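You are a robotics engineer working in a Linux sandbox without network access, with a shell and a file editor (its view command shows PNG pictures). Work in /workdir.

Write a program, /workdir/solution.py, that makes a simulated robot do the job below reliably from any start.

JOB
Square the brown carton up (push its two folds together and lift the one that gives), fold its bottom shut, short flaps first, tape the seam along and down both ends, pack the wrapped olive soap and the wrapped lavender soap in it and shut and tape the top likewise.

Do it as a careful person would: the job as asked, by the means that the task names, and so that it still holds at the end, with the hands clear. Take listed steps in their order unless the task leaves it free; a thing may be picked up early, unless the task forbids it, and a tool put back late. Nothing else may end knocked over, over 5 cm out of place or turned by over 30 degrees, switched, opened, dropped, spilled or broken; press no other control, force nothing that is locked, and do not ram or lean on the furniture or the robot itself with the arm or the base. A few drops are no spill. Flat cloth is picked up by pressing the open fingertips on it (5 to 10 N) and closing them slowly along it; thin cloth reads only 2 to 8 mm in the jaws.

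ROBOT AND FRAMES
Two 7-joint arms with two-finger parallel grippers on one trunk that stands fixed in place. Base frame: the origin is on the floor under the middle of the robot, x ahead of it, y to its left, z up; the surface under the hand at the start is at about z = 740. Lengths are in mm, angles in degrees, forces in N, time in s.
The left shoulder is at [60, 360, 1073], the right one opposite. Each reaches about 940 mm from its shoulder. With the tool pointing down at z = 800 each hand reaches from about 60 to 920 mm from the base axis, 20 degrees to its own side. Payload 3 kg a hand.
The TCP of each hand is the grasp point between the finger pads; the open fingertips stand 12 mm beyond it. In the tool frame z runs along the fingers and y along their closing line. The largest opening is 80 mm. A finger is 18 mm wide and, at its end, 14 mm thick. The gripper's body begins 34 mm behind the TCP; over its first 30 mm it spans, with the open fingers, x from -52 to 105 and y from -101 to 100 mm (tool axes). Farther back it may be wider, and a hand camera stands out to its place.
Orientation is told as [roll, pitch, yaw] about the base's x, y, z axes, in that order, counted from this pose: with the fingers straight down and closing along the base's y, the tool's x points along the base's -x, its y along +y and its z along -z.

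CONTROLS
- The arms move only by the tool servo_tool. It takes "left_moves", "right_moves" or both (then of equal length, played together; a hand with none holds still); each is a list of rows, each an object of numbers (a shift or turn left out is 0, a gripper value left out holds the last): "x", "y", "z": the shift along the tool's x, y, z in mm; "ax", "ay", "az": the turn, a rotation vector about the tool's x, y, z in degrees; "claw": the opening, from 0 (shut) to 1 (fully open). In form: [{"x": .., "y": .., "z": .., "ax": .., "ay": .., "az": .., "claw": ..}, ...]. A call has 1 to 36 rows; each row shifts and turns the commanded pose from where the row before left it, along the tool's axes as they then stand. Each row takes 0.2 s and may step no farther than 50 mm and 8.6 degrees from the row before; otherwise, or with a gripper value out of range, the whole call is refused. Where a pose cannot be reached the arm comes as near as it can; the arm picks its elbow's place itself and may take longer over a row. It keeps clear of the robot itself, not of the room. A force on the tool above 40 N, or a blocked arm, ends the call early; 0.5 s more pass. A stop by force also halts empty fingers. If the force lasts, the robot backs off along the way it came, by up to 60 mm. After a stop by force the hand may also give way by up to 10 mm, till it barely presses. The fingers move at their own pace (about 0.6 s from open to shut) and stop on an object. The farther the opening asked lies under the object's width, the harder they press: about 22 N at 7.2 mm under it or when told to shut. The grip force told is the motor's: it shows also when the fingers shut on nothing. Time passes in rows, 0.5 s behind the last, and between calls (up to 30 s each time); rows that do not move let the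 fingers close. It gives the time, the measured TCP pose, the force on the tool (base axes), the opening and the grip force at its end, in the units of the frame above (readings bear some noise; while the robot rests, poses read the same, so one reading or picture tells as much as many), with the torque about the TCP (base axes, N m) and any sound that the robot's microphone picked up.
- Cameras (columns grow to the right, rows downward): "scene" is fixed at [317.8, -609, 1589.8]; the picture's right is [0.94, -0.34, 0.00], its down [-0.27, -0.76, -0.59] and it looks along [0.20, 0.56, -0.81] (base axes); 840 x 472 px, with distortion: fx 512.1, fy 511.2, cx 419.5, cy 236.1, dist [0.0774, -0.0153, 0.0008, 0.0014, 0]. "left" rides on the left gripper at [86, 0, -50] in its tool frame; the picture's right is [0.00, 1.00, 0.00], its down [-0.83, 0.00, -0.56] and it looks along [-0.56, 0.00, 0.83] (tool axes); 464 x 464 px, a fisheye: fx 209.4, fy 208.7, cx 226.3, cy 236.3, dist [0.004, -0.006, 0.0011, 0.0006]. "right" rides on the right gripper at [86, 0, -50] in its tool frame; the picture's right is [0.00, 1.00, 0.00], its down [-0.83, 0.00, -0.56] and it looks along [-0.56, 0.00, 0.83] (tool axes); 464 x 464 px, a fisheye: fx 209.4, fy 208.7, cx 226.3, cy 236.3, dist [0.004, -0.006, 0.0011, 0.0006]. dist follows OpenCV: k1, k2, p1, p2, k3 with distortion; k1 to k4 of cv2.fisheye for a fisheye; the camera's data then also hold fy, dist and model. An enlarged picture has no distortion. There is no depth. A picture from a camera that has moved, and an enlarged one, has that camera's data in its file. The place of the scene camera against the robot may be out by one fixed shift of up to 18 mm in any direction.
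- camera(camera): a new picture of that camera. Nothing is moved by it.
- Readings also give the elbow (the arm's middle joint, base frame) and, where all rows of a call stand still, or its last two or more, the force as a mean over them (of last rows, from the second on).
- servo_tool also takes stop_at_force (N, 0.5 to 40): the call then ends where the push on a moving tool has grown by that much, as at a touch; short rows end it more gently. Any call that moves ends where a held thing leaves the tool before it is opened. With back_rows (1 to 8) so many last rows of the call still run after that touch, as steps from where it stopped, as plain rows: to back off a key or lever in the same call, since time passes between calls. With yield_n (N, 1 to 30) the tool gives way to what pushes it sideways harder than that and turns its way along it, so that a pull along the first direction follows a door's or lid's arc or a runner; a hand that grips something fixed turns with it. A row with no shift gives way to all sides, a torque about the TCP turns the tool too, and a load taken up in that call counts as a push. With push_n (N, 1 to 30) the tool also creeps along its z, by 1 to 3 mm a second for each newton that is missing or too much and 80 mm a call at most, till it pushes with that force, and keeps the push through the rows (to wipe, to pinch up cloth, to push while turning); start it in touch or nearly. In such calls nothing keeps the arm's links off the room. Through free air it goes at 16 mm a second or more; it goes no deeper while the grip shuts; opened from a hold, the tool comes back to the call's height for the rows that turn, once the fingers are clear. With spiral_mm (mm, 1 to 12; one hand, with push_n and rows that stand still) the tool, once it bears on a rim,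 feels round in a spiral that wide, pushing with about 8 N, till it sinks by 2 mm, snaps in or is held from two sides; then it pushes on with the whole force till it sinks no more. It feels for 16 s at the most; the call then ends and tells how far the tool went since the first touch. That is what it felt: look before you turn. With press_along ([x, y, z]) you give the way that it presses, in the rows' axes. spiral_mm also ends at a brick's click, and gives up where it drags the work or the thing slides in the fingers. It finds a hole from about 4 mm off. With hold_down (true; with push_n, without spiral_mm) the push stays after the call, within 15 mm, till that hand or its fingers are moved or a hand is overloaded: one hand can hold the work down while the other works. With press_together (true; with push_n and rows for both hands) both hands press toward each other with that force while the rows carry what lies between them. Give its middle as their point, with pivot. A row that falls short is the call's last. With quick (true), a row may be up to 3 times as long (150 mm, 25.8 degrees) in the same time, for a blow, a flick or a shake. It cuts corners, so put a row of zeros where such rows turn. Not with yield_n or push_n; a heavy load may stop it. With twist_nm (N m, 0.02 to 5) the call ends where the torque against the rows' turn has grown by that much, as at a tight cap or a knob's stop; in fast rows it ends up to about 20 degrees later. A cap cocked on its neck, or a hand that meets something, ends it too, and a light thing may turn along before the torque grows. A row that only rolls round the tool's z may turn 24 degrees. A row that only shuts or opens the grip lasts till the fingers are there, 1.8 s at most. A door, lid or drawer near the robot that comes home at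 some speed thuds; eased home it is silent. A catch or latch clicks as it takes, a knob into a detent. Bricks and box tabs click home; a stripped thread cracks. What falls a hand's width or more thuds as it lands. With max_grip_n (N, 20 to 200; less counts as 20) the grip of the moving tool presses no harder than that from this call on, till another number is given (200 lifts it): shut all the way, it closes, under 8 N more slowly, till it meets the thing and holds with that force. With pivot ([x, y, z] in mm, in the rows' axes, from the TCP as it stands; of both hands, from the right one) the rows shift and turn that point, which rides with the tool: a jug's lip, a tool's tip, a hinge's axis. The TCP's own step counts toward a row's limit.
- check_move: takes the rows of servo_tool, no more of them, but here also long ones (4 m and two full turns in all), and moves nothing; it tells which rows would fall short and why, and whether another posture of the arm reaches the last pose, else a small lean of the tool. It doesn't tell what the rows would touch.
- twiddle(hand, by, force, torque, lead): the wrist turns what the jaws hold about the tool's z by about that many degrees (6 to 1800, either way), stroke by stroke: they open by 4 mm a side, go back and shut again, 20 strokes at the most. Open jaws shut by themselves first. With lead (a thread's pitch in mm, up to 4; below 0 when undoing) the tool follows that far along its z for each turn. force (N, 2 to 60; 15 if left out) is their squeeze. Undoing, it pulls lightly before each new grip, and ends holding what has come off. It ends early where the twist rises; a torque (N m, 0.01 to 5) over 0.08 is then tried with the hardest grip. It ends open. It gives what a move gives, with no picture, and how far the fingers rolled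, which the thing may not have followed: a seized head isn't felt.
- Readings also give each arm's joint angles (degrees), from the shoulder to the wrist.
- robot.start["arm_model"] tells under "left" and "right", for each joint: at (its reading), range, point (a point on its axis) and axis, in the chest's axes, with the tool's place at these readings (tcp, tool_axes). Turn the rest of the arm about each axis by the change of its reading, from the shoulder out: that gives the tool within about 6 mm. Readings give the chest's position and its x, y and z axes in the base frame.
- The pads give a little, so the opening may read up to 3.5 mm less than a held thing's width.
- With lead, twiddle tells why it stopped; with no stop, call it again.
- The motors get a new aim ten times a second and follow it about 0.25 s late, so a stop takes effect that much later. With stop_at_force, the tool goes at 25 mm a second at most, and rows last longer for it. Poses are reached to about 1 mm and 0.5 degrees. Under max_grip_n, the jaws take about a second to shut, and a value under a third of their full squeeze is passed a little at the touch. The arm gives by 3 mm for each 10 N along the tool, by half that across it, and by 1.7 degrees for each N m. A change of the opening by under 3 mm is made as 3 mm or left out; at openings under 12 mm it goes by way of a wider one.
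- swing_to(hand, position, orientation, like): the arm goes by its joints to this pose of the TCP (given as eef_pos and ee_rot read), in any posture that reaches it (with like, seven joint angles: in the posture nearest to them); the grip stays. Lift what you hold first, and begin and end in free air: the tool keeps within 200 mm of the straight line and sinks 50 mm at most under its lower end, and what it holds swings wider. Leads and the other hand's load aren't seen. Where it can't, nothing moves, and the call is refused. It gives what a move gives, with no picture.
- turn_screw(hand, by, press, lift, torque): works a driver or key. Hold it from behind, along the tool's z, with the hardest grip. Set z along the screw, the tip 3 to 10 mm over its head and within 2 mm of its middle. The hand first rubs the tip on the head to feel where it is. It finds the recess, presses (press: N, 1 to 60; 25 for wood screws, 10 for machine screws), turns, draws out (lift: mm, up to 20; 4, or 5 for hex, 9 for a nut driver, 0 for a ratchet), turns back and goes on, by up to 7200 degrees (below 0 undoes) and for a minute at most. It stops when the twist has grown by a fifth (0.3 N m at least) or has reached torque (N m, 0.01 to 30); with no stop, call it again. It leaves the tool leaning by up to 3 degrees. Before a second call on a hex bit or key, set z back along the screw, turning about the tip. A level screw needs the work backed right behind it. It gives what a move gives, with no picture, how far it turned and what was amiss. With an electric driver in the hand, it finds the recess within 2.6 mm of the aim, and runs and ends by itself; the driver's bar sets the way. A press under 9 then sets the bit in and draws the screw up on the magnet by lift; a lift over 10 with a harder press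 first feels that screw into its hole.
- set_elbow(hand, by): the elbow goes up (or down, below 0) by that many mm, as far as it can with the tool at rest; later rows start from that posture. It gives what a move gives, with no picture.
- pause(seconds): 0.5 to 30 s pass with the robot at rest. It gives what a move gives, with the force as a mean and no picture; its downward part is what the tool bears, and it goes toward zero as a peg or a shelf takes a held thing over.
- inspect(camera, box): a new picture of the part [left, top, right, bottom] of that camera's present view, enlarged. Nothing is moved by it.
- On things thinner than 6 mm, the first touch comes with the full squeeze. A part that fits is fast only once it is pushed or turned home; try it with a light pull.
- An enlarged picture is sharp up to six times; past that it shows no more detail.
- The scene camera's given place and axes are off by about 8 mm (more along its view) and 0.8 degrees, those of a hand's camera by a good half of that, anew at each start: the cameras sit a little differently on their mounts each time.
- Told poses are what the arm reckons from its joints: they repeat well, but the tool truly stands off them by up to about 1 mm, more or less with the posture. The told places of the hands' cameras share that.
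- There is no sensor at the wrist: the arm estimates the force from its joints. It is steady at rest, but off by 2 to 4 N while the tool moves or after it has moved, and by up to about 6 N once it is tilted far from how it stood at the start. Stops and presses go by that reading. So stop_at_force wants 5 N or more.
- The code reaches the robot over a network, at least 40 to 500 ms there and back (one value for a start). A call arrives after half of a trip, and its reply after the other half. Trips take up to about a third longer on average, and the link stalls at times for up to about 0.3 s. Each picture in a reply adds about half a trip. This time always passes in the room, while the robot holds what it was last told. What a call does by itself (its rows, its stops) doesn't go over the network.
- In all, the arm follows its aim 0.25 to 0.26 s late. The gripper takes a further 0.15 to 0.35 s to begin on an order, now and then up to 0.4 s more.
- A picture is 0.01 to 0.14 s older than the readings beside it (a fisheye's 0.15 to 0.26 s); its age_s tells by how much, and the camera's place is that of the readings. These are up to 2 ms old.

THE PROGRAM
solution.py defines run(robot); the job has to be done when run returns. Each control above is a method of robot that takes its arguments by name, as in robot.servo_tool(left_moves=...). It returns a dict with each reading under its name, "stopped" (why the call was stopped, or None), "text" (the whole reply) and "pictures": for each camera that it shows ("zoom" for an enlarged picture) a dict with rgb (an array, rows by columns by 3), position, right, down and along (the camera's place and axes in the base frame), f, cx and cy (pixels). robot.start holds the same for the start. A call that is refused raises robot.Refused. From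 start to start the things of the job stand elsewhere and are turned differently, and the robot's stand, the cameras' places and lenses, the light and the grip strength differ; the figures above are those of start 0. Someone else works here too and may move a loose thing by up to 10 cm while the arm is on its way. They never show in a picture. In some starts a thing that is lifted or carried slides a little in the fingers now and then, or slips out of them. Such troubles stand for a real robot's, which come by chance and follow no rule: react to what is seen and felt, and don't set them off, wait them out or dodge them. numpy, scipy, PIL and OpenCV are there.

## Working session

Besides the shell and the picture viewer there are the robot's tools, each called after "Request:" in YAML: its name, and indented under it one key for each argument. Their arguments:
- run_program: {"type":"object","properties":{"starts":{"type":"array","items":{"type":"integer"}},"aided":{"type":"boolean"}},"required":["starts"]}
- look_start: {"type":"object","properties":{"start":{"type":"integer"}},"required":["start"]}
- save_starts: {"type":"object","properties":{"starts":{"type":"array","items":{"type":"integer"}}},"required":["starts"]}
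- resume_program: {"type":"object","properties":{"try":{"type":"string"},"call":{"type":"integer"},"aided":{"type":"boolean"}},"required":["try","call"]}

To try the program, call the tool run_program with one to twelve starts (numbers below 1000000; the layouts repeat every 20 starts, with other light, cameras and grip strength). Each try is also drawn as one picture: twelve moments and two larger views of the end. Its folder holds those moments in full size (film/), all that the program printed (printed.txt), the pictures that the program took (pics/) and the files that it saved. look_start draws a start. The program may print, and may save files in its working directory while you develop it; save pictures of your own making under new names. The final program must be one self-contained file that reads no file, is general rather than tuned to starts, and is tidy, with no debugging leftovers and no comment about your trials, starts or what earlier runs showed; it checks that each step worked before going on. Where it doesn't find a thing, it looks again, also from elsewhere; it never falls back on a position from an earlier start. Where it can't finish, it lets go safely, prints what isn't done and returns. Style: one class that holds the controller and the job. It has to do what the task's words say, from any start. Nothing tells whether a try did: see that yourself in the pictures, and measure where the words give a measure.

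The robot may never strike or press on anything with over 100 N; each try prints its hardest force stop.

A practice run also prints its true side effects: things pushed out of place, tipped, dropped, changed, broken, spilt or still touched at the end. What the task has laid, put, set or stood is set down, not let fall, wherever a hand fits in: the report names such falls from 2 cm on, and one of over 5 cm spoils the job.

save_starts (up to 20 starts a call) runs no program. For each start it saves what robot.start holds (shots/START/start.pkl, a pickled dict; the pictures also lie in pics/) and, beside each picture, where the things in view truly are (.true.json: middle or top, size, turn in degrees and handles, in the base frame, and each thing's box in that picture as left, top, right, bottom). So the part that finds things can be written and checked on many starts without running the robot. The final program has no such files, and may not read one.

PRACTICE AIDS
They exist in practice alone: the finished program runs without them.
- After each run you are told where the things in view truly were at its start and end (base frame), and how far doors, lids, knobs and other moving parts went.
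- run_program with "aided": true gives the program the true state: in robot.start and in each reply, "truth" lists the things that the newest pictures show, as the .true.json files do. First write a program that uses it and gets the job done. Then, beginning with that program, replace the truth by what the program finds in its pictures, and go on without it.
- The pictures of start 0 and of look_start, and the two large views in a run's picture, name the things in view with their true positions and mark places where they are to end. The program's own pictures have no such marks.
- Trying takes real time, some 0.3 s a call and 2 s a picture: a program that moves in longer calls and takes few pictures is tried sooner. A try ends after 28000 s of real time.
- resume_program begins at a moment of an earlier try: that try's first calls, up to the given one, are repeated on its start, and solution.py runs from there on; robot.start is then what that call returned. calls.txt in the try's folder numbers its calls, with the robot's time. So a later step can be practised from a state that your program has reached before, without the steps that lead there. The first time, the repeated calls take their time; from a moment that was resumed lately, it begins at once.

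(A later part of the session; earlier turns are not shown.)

View /workdir/tmp/a.jpg

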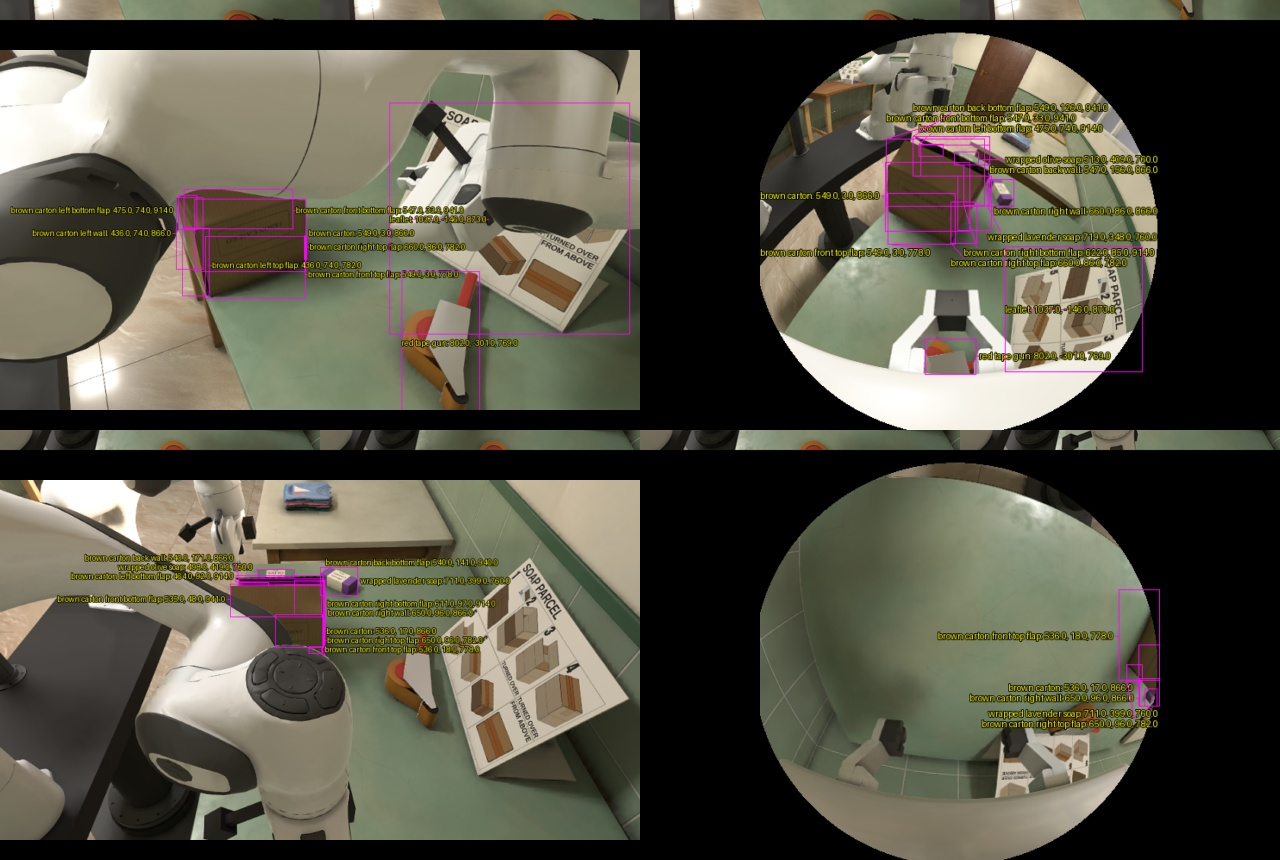

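```bash
cd /workdir && ls && wc -l src/*.py
```

```text
dev
pics
runs
shots
solution.py
src
start0
tmp
  228 src/a_head.py
  298 src/b_ctl.py
  165 src/c_survey.py
  118 src/d_square.py
  120 src/e_shut.py
   94 src/f_tape.py
   62 src/g_pack.py
   27 src/z_tail.py
 1112 total
```

```bash
cd /workdir && cat src/a_head.py src/b_ctl.py
```

```text
"""Square up a flat carton, shut and tape its bottom, pack two soaps, shut and tape its top.

Lengths are in mm, angles in degrees, forces in N. A pose is a pair (position, rotation matrix).
A thing's place is (x, y, yaw). The hand cameras do all the seeing.
"""
import itertools
import math
import re

import cv2
import numpy as np
from scipy.optimize import least_squares, minimize
from scipy.spatial.transform import Rotation

X, Y, Z = np.eye(3)
TOOL_DOWN = np.diag([-1.0, 1.0, -1.0])
HANDS = {'left': 1, 'right': -1}
SHOULDERS = {'left': (60, 360), 'right': (60, -360)}
TABLE = 740.0
FINGERTIP = (0, 0, 12)

# The carton: outer half length and half width, crease to crease height, length of a flap.
HALF_LENGTH, HALF_WIDTH, HEIGHT, FLAP = 113.0, 78.0, 101.0, 76.0
LONG_WALL, END_WALL = 220.0, 150.0
SOAP = (120.0, 52.0, 40.0)
# In the tape gun's frame: where it is held, and the middle of its roller.
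GUN_GRIP, GUN_ROLLER = (-36.0, -17.0, 29.0), (141.3, -50.3, 26.0)

# Colours as (log red/green, log blue/green), counted from those of the table top.
COLOURS = {'table': (0.0, 0.0), 'grey': (0.15, 0.14), 'floor': (0.26, 0.04), 'card': (0.34, -0.18),
           'olive': (-0.37, -0.26), 'lavender': (0.49, 0.69), 'red': (1.05, -0.04), 'roll': (0.58, -0.6)}
CELL = 4.0
MAP_X, MAP_Y = np.arange(120, 1000, CELL), np.arange(-950, 750, CELL)


def vec(*values):
    return np.array(values, float)


def unit(v):
    return np.asarray(v, float) / np.linalg.norm(v)


def rot(axis, degrees):
    return Rotation.from_rotvec(unit(axis) * math.radians(degrees)).as_matrix()


def sin(degrees):
    return math.sin(math.radians(degrees))


def cos(degrees):
    return math.cos(math.radians(degrees))


def wrap(angle, period=360):
    return (angle + period / 2) % period - period / 2


def heading(v):
    return math.degrees(math.atan2(v[1], v[0]))


def angle_between(a, b):
    return math.degrees(Rotation.from_matrix(a.T @ b).magnitude())


def axes(z, x):
    """The rotation with this z axis and an x axis as near as can be to the one given."""
    z = unit(z)
    x = unit(x - np.dot(x, z) * z)
    return np.column_stack([x, np.cross(z, x), z])


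def down(yaw):
    return rot(Z, yaw) @ TOOL_DOWN


def wrist_yaw(hand, rotation):
    """The yaw of a hand whose fingers point down, counted within the turn that its wrist can make."""
    return wrap(heading(-rotation[:, 0]) + 60 * HANDS[hand]) - 60 * HANDS[hand]


def leaning(hand, degrees):
    """Fingers closing along x, the camera on the hand's own side, the wrist leaning out to that side."""
    return rot(X, -HANDS[hand] * degrees) @ down(-90 * HANDS[hand])


def level(roll):
    """Fingers pointing to the robot's left, the camera rolled by this much from the top toward the front."""
    return rot(Y, roll) @ axes(Y, Z)


def raised(pose, height):
    return pose[0] + Z * height, pose[1]


def tip(point, rotation, offset=FINGERTIP):
    """The pose that puts this point of the tool on that point of the room."""
    return point - rotation @ vec(*offset), rotation


def stretched(hand, point, rotation):
    """The fingertips on this point, the wrist leaning back toward the shoulder as far as the reach asks."""
    out = vec(*point[:2] - SHOULDERS[hand], 0)
    return tip(point, rot(np.cross(out, Z), np.clip((np.linalg.norm(out) - 760) / 3.5, 0, 20)) @ rotation)


def placed(place, points, z=TABLE):
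    """Points given in a thing's own frame, in the base frame."""
    c, s = cos(place[2]), sin(place[2])
    return np.asarray(points, float) @ vec((c, s, 0), (-s, c, 0), (0, 0, 1)) + vec(place[0], place[1], z)


def block(xs, ys, zs):
    return vec(*itertools.product(xs, ys, zs))


def disc(x, y, radius, zs):
    return vec(*((x + radius * cos(a), y + radius * sin(a), z) for a in range(0, 360, 15) for z in zs))


def flat_shape(place):
    """The flat carton about its middle; x runs from the fold of the lower layer to the one that lifts."""
    return [placed(place, block((-186, 186), (-51, 51), (1, 10))),
            placed(place, block((-182, 182), (-126, 126), (2, 11)))]


def tube_shape(place):
    """The carton lying on a long wall, about that wall's middle; place[3] is the end walls' angle."""
    x, z = END_WALL * cos(place[3]), 6 + END_WALL * sin(place[3])
    corners = ((-HALF_LENGTH, 0), (HALF_LENGTH, 0), (x - HALF_LENGTH, z), (x + HALF_LENGTH, z))
    return [placed(place, [(a, y, b) for a, b in corners for y in (-125, 125)])]


def standing_shape(place, rim, long_angle, short_angle, skew):
    """The standing carton, x along its seam, its upper flaps folded inward and its end walls askew by these angles."""
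    parts = [block((-HALF_LENGTH, HALF_LENGTH), (-HALF_WIDTH, HALF_WIDTH), (TABLE - rim, 1))]
    for side in (-1, 1):
        parts.append(vec(*((x, side * (HALF_WIDTH - 1 - r * sin(long_angle)), r * cos(long_angle))
                           for x in (-107, 107) for r in (0, FLAP))))
        parts.append(vec(*((side * (HALF_LENGTH - 1 - r * sin(short_angle)), y, r * cos(short_angle) - 4)
                           for y in (-72, 72) for r in (0, FLAP))))
    shear = vec((1, 0, 0), (sin(skew), cos(skew), 0), (0, 0, 1))
    return [placed(place, part @ shear, rim) for part in parts]


def soap_shape(place, width=SOAP[1], height=SOAP[2], foot=TABLE):
    """The band of a soap's wrapper and its two coloured ends."""
    return [placed(place, block(span, (-width / 2, width / 2), (0, height)), foot)
            for span in ((-31, 31), (-SOAP[0] / 2, -31), (31, SOAP[0] / 2))]


def gun_shape(place):
    """The tape gun's roll, hub and handle, and the tape on its way to the roller."""
    tape = [(u, v, z) for u, v in ((82, 35), (131, -56)) for z in (2, 50)]
    return [placed(place, part) for part in (disc(36, 10, 52.5, (2, 50)), disc(36, 10, 30, (50, 57)),
                                             block((-153, -27), (-28, -6), (17, 41)), tape)]


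def pixels(view, points):
    """Where points of the room fall in a fisheye picture."""
    local = (np.asarray(points, float) - view['position']) @ view['axes']
    r = np.hypot(local[..., 0], local[..., 1]) + 1e-9
    t = np.arctan2(r, local[..., 2])
    k = view['dist']
    gain = t * (1 + t ** 2 * (k[0] + t ** 2 * (k[1] + t ** 2 * (k[2] + t ** 2 * k[3])))) / r
    return local[..., :2] * gain[..., None] * view['focal'] + view['centre']


def sample(view, points, layer):
    """A layer of the picture at a grid of points, and which of them the picture shows."""
    uv = pixels(view, points).astype(np.float32)
    shown = (np.linalg.norm(uv - view['centre'], axis=-1) < 218) & (uv[..., 1] < view['centre'][1] + 52)
    return cv2.remap(view[layer], uv[..., 0], uv[..., 1], cv2.INTER_LINEAR), shown


def likeness(chroma, names):
    """From -1 to 1: how much nearer each pixel is to one of these colours than to any other."""
    gaps = {name: np.linalg.norm(chroma - vec(*colour), axis=-1) for name, colour in COLOURS.items()}
    own = np.min([gaps[name] for name in names], axis=0)
    other = np.min([gap for name, gap in gaps.items() if name not in names], axis=0)
    return np.clip((other - own) / 0.15, -1, 1)


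def map_points(z):
    return np.stack(np.broadcast_arrays(MAP_X[:, None], MAP_Y[None, :], float(z)), axis=-1)


def cells(points):
    """Points of the room as (column, row) of the table's map."""
    points = np.asarray(points, float)
    return np.rint(np.stack([points[..., 1] - MAP_Y[0], points[..., 0] - MAP_X[0]], -1) / CELL).astype(np.int32)


def footprint(parts):
    """The cells of the map that these convex parts cover."""
    mask = np.zeros((len(MAP_X), len(MAP_Y)), np.uint8)
    for part in parts:
        cv2.fillConvexPoly(mask, cv2.convexHull(cells(part)), 1)
    return mask


def depth(mask):
    """How far each cell lies within a mask; below zero outside it."""
    return CELL * (cv2.distanceTransform(mask, cv2.DIST_L2, 5) - cv2.distanceTransform(1 - mask, cv2.DIST_L2, 5))


def room(field, place, xs, ys):
    """The least value of a map over a rectangle in a thing's own frame."""
    grid = np.stack(np.meshgrid(np.linspace(*xs, 12), np.linspace(*ys, 12), [0]), -1).reshape(-1, 3)
    column, row = cells(placed(place, grid)).T
    return field[row.clip(0, len(MAP_X) - 1), column.clip(0, len(MAP_Y) - 1)].min()


def blobs(mask):
    """The connected patches of a mask over the map, largest first, each as an array of (x, y)."""
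    count, labels, stats, _ = cv2.connectedComponentsWithStats(mask.astype(np.uint8))
    order = sorted(range(1, count), key=lambda k: -stats[k, cv2.CC_STAT_AREA])[:6]
    return [np.argwhere(labels == k) * CELL + (MAP_X[0], MAP_Y[0]) for k in order]


def long_axis(points):
    """The place of the smallest rectangle round these points, its length and its width."""
    (x, y), (a, b), turn = cv2.minAreaRect(points.astype(np.float32))
    return vec(x, y, turn if a > b else turn + 90), max(a, b), min(a, b)


class Packer:
    """Drives the two arms and does the job; a step that cannot be done raises RuntimeError."""

    def __init__(self, robot):
        self.robot = robot
        self.state = dict(robot.start)
        self.aim = {hand: self.pose(hand) for hand in HANDS}
        self.heard = []
        self.mount = {hand: np.zeros(6) for hand in HANDS}
        self.table_colour = {}
        self.ground = self.obstacles = self.spot = self.sweep = None
        self.carton = self.gun = self.gun_home = None
        self.soaps = {}
        self.rim = TABLE + FLAP + HEIGHT
        self.skew = self.gun_slip = 0.0

    # ---- moving ----

    def call(self, control, **arguments):
        reply = getattr(self.robot, control)(**arguments)
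        self.state.update(reply)
        for line in reply['text'].splitlines():
            if 'heard' in line:
                self.heard += re.findall(r'\b(?:rip|snap)\b', line)
        dbg_reply(self, control, reply)  #D
        return reply

    def pose(self, hand):
        turn = Rotation.from_euler('xyz', self.state[hand + '_ee_rot'], degrees=True).as_matrix()
        return vec(*self.state[hand + '_eef_pos']), turn @ TOOL_DOWN

    def force(self, hand):
        return vec(*self.state[hand + '_wrist_force'])

    def width(self, hand):
        return self.state[hand + '_width']

    def move(self, left=None, right=None, step=35, loaded=False, opening=None, again=True, **options):
        """Take one hand or both through lists of poses; tells whether they got through unstopped.

        The arms give under load, so a loaded move goes on from the last aim and not from the measured pose.
        A jolt may trip the force limit, so after such a stop the rest of the way is tried once more, slowly.
        """
        ways = {hand: way for hand, way in (('left', left), ('right', right)) if way}
        if not loaded:
            self.aim.update({hand: self.pose(hand) for hand in ways})
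        tracks = {hand: [self.aim[hand]] for hand in ways}
        for goals in zip(*ways.values()):
            legs = [(track, *track[-1], *goal) for track, goal in zip(tracks.values(), goals)]
            count = max(math.ceil(max(np.linalg.norm(q - p) / step, angle_between(a, b) / 7, 1))
                        for _, p, a, q, b in legs)
            for track, p, a, q, b in legs:
                turn = Rotation.from_matrix(a.T @ b).as_rotvec()
                track += [(p + (q - p) * k / count, a @ Rotation.from_rotvec(turn * k / count).as_matrix())
                          for k in range(1, count + 1)]
        for first in range(0, len(next(iter(tracks.values()))) - 1, 36):
            parts = {hand: track[first:first + 37] for hand, track in tracks.items()}
            moves = {hand + '_moves': self.rows(part, opening) for hand, part in parts.items()}
            reply = self.call('servo_tool', **moves, **options)
            if reply['stopped'] or 'out of reach' in reply['text']:
                self.aim.update({hand: self.pose(hand) for hand in ways})
                jolt = re.search(r'row (\d+).*passed its limit', reply['stopped'] or '')
                if not jolt or not again or 'stop_at_force' in options:
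                    return False
                rest = {hand: track[first + int(jolt[1]) - 1:] for hand, track in tracks.items()}
                return self.move(**rest, step=min(step, 6), opening=opening, again=False, **options)
            self.aim.update({hand: part[-1] for hand, part in parts.items()})
        return True

    @staticmethod
    def rows(track, opening):
        rows = []
        for (p, a), (q, b) in zip(track, track[1:]):
            steps = (*a.T @ (q - p), *Rotation.from_matrix(a.T @ b).as_rotvec(degrees=True))
            rows.append(dict(zip(('x', 'y', 'z', 'ax', 'ay', 'az'), map(float, steps))))
            if opening is not None:
                rows[-1]['claw'] = opening / 80
        return rows

    def go(self, hand, *way, **options):
        self.need(self.move(**{hand: way}, **options), f'the {hand} hand does not get through')

    def both(self, pairs, **options):
        self.need(self.move(*zip(*pairs), **options), 'the hands do not get through')

    def glide(self, hand, pose, **options):
        """Move a hand whose fingers point down, turning it the way round that its wrist allows."""
        position, rotation = self.pose(hand)
        yaw = (wrist_yaw(hand, rotation) + wrist_yaw(hand, pose[1])) / 2
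        return self.move(**{hand: [((position + pose[0]) / 2, down(yaw)), pose]}, **options)

    def swing(self, hand, pose, elbow_out=0):
        """Go through free air by the joints, into the posture with the elbow up, or that many degrees out."""
        side, bearing = HANDS[hand], heading(pose[0][:2] - SHOULDERS[hand])
        like = [-side * bearing - elbow_out, 15, elbow_out, 120, 0, 55, side * (wrist_yaw(hand, pose[1]) - bearing)]
        angles = Rotation.from_matrix(pose[1] @ TOOL_DOWN).as_euler('xyz', degrees=True)
        for _ in range(2):
            try:
                return not self.call('swing_to', hand=hand, position=pose[0].tolist(), orientation=angles.tolist(),
                                     like=like)['stopped']
            except self.robot.Refused:
                print('   REFUSED', hand, pose[0], str(__import__('sys').exc_info()[1])[:200]); dbg_q(self, 'q')  #D
                if not self.glide(hand, pose):
                    return False
        return True

    def feel(self, hand, *way, force, **options):
        """Move a hand till it meets something; tells whether it did."""
        through = self.move(**{hand: way}, stop_at_force=force, **options)
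        self.need(through or self.state['stopped'], f'the {hand} hand cannot reach')
        return not through

    def shifted(self, hand, *shift):
        position, rotation = self.pose(hand)
        return position + vec(*shift), rotation

    def jaws(self, opening, *hands):
        self.call('servo_tool', **{hand + '_moves': [{'claw': opening / 80}, {}, {}] for hand in hands})

    @staticmethod
    def need(condition, trouble):
        if not condition:
            raise RuntimeError(trouble)

    # ---- seeing ----

    def look(self, *hands):
        """A view from each of these hands' cameras, taken at rest."""
        self.call('pause', seconds=0.5)
        return [self.view(hand, self.call('camera', camera=hand)['pictures'][hand]) for hand in hands]

    def view(self, hand, picture):
        smooth = cv2.GaussianBlur(picture['rgb'].astype(np.float32), (0, 0), 0.7) + 2
        chroma = np.log(smooth[..., ::2] / smooth[..., 1:2])
        if hand not in self.table_colour:
            middle = chroma[40:280, 80:390].reshape(-1, 2)
            colour = np.median(middle[middle[:, 0] < -0.06], axis=0)
            for _ in range(4):
                colour = np.median(middle[np.linalg.norm(middle - colour, axis=1) < 0.1], axis=0)
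            self.table_colour[hand] = colour
        told = np.column_stack([picture['right'], picture['down'], picture['along']])
        view = {'hand': hand, 'told': (vec(*picture['position']), Rotation.from_matrix(told).as_matrix()),
                'focal': vec(picture['f'], picture['fy']), 'centre': vec(picture['cx'], picture['cy']),
                'dist': vec(*picture['dist']), 'chroma': chroma - self.table_colour[hand],
                'grey': cv2.cvtColor(picture['rgb'], cv2.COLOR_RGB2GRAY)}
        return self.mounted(view, self.mount[hand])

    @staticmethod
    def mounted(view, error):
        """The view with its camera shifted and turned on its mount by this much."""
        position, told = view['told']
        turn = Rotation.from_rotvec(np.radians(error[3:])).as_matrix()
        return dict(view, position=position + told @ error[:3], axes=told @ turn)

    def calibrate(self, views):
        """Find how each camera sits on its mount: rays to the same detail in two views must meet."""
        sift, found = cv2.SIFT_create(1500, contrastThreshold=0.02, enable_precise_upscale=True), []
        for view in views:
            mask = np.zeros_like(view['grey'])
            cv2.circle(mask, tuple(int(c) for c in view['centre']), 210, 255, -1)
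            mask[int(view['centre'][1]) + 50:] = 0
            points, marks = sift.detectAndCompute(view['grey'], mask)
            flat = (vec(*(point.pt for point in points)) - view['centre']) / view['focal']
            flat = cv2.fisheye.undistortPoints(flat[:, None], np.eye(3), view['dist'])[:, 0]
            rays = np.column_stack([flat, np.ones(len(flat))])
            found.append((rays / np.linalg.norm(rays, axis=1, keepdims=True), marks))
        pairs = []
        for i, j in itertools.combinations(range(len(views)), 2):
            good = [(a.queryIdx, a.trainIdx) for a, b in cv2.BFMatcher().knnMatch(found[i][1], found[j][1], k=2)
                    if a.distance < 0.75 * b.distance]
            if good:
                pairs.append((i, j, found[i][0][[a for a, _ in good]], found[j][0][[b for _, b in good]]))

        def misses(errors):
            cameras = [self.mounted(view, errors[:6] if view['hand'] == 'left' else errors[6:]) for view in views]
            result = []
            for i, j, first, second in pairs:
                a, b = first @ cameras[i]['axes'].T, second @ cameras[j]['axes'].T
                base = unit(cameras[j]['position'] - cameras[i]['position'])
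                across_a, across_b = np.cross(base, a), np.cross(base, b)
                result.append(210 * np.sum(across_a * b, 1) / np.sqrt(np.sum(across_a ** 2 + across_b ** 2, 1)))
            return np.concatenate(result)

        errors, spread = np.zeros(12), np.tile([4, 4, 4, 0.4, 0.4, 0.4], 2)
        for limit in (7, 1.5, 0.8):
            keep = np.abs(misses(errors)) < limit
            errors = least_squares(lambda e: np.concatenate([misses(e)[keep], 0.5 * e / spread]), errors,
                                   loss='soft_l1', f_scale=0.3, x_scale=spread).x
        print('calib', keep.sum(), len(keep), np.std(misses(errors)[keep]).round(2), errors.round(2).tolist())  #D
        self.need(keep.sum() > 40, 'the cameras see too little detail to be calibrated')
        self.mount = {'left': errors[:6], 'right': errors[6:]}
        return [self.mounted(view, self.mount[view['hand']]) for view in views]

    @staticmethod
    def fit(views, colours, shape, guess, steps, plain=0):
        """Move a shape (convex parts, the first few plain ones of other colours) till it best covers these colours.

        Gives its parameters and a grade up to 1: the share of it that has the colour, less that of its surround.
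        """
        guess, steps, frames = vec(*guess), vec(*steps), []
        corners = np.vstack(shape(guess))
        middle = (corners.min(0) + corners.max(0)) / 2
        radius = np.linalg.norm(corners - middle, axis=1).max() + 3 * steps[0]
        for view in views:
            facing = axes(middle - view['position'], view['axes'][:, 0])
            focal = 170 * np.linalg.norm(middle - view['position']) / radius
            grid = (np.arange(400) - 200) / focal
            rays = np.stack(np.broadcast_arrays(grid[None, :], grid[:, None], 1.0), -1) @ facing.T
            chroma, shown = sample(view, view['position'] + rays, 'chroma')
            frames.append((view['position'], facing, focal, (likeness(chroma, colours) * shown).astype(np.float32)))

        def outlines(values):
            parts = shape(values)
            for position, facing, focal, weight in frames:
                mask = np.zeros(weight.shape, np.uint8)
                for k in np.argsort([-np.linalg.norm(part.mean(0) - position) for part in parts]):
                    local = (parts[k] - position) @ facing
                    uv = np.rint(16 * (local[:, :2] / np.maximum(local[:, 2:], 10) * focal + 200)).astype(np.int32)
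                    cv2.fillConvexPoly(mask, cv2.convexHull(uv), int(k >= plain), shift=4)
                yield mask, weight

        def cost(values):
            return -sum(float(weight[mask > 0].sum()) for mask, weight in outlines(values))

        for scale in (1, 0.4, 0.15):
            simplex = np.vstack([guess, guess + np.diag(steps * scale)])
            guess = minimize(cost, guess, method='Nelder-Mead',
                             options={'initial_simplex': simplex, 'xatol': 0.1, 'fatol': 1e9}).x
        inside, around = [], []
        for mask, weight in outlines(guess):
            inside.append(weight[(mask > 0) & (weight != 0)] > 0)
            around.append(weight[(cv2.dilate(mask, np.ones((21, 21))) > cv2.dilate(mask, np.ones((7, 7))))] > 0)
        inside, around = np.concatenate(inside), np.concatenate(around)
        return guess, inside.mean() - around.mean() if len(inside) > 500 else 0.0

    @staticmethod
    def plan(views, colours, z):
        """For each cell of the map, at height z: how many views show these colours there, and how many see it."""
        hits = seen = 0
        for view in views:
            chroma, shown = sample(view, map_points(z), 'chroma')
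            hits, seen = hits + (shown & (likeness(chroma, colours) > 0)), seen + shown
        return hits, seen

    def patches(self, views, colours, z, bridge=1):
        """The patches that have these colours at height z in most of the views that see them."""
        hits, seen = self.plan(views, colours, z)
        mask = cv2.morphologyEx((hits > 0.6 * seen).astype(np.uint8), cv2.MORPH_OPEN, np.ones((2, 2)))
        return blobs(cv2.morphologyEx(mask, cv2.MORPH_CLOSE, np.ones((bridge, bridge))))

    def find_flat(self, views):
        """The flat carton's place; the slots between its upper flaps tell its two folds apart."""
        for patch in self.patches(views, ['card'], TABLE + 10, bridge=4)[:2]:
            guess, length, width = long_axis(patch)
            if length < 250 or width < 150:
                continue
            place, grade = self.fit(views, ['card'], flat_shape, guess, (12, 12, 5))
            if grade > 0.7:
                strip = np.stack(np.meshgrid(np.arange(-60, 61), np.r_[-115:-60, 60:115], [10]), -1)[:, :, 0]
                shade = 0
                for view in views:
                    grey, shown = sample(view, placed(place, strip), 'grey')
                    shade = shade + (grey * shown).sum(0) / np.maximum(shown.sum(0), 1) * shown.all(1).mean()
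                return place + vec(0, 0, 0 if shade[15:36].min() < shade[85:106].min() else 180)
        return None

    def find_soap(self, views, name, yaw=-60, foot=TABLE):
        """A soap's place, its yaw counted nearest to the one given, and the height that it lies with."""
        ends = self.patches(views, [name], foot + 30)
        for pair in itertools.combinations([end for end in ends[:4] if len(end) > 12], 2):
            a, b = (end.mean(0) for end in pair)
            if 70 < np.linalg.norm(a - b) < 115:
                guess, fits = (*(a + b) / 2, heading(a - b)), []
                for width, height, bonus in ((SOAP[1], SOAP[2], 0.03), (SOAP[2], SOAP[1], 0)):
                    place, grade = self.fit(views, [name], lambda p: soap_shape(p, width, height, foot), guess,
                                            (6, 6, 6), plain=1)
                    fits.append((grade + bonus, height, place))
                grade, height, place = max(fits, key=lambda f: f[:2])
                if grade < 0.8: print(f'  {name} grades', np.round([f[0] * 100 for f in fits]))  #D
                if grade > 0.6:
                    return vec(*place[:2], yaw + wrap(place[2] - yaw, 180), height)
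        return None

    def find_gun(self, views):
        """The tape gun's place, from the middle of its roll and the far end of its red handle."""
        for patch in self.patches(views, ['roll', 'red'], TABLE + 40, bridge=5)[:3]:
            gaps = np.linalg.norm(patch[:, None] - patch[::3], axis=2)
            roll = patch[(gaps < 52).sum(1).argmax()]
            handle = max(patch - roll, key=np.linalg.norm)
            if np.linalg.norm(handle) > 100:
                yaw = heading(-handle) - 8
                guess = (*placed((*roll, yaw), (-36, -10, 0))[:2], yaw)
                place, grade = self.fit(views, ['roll', 'red'], gun_shape, guess, (8, 8, 5))
                if grade < 0.8: print('  gun grade', grade)  #D
                if grade > 0.72:
                    return vec(*place[:2], wrap(place[2]))
        return None
```

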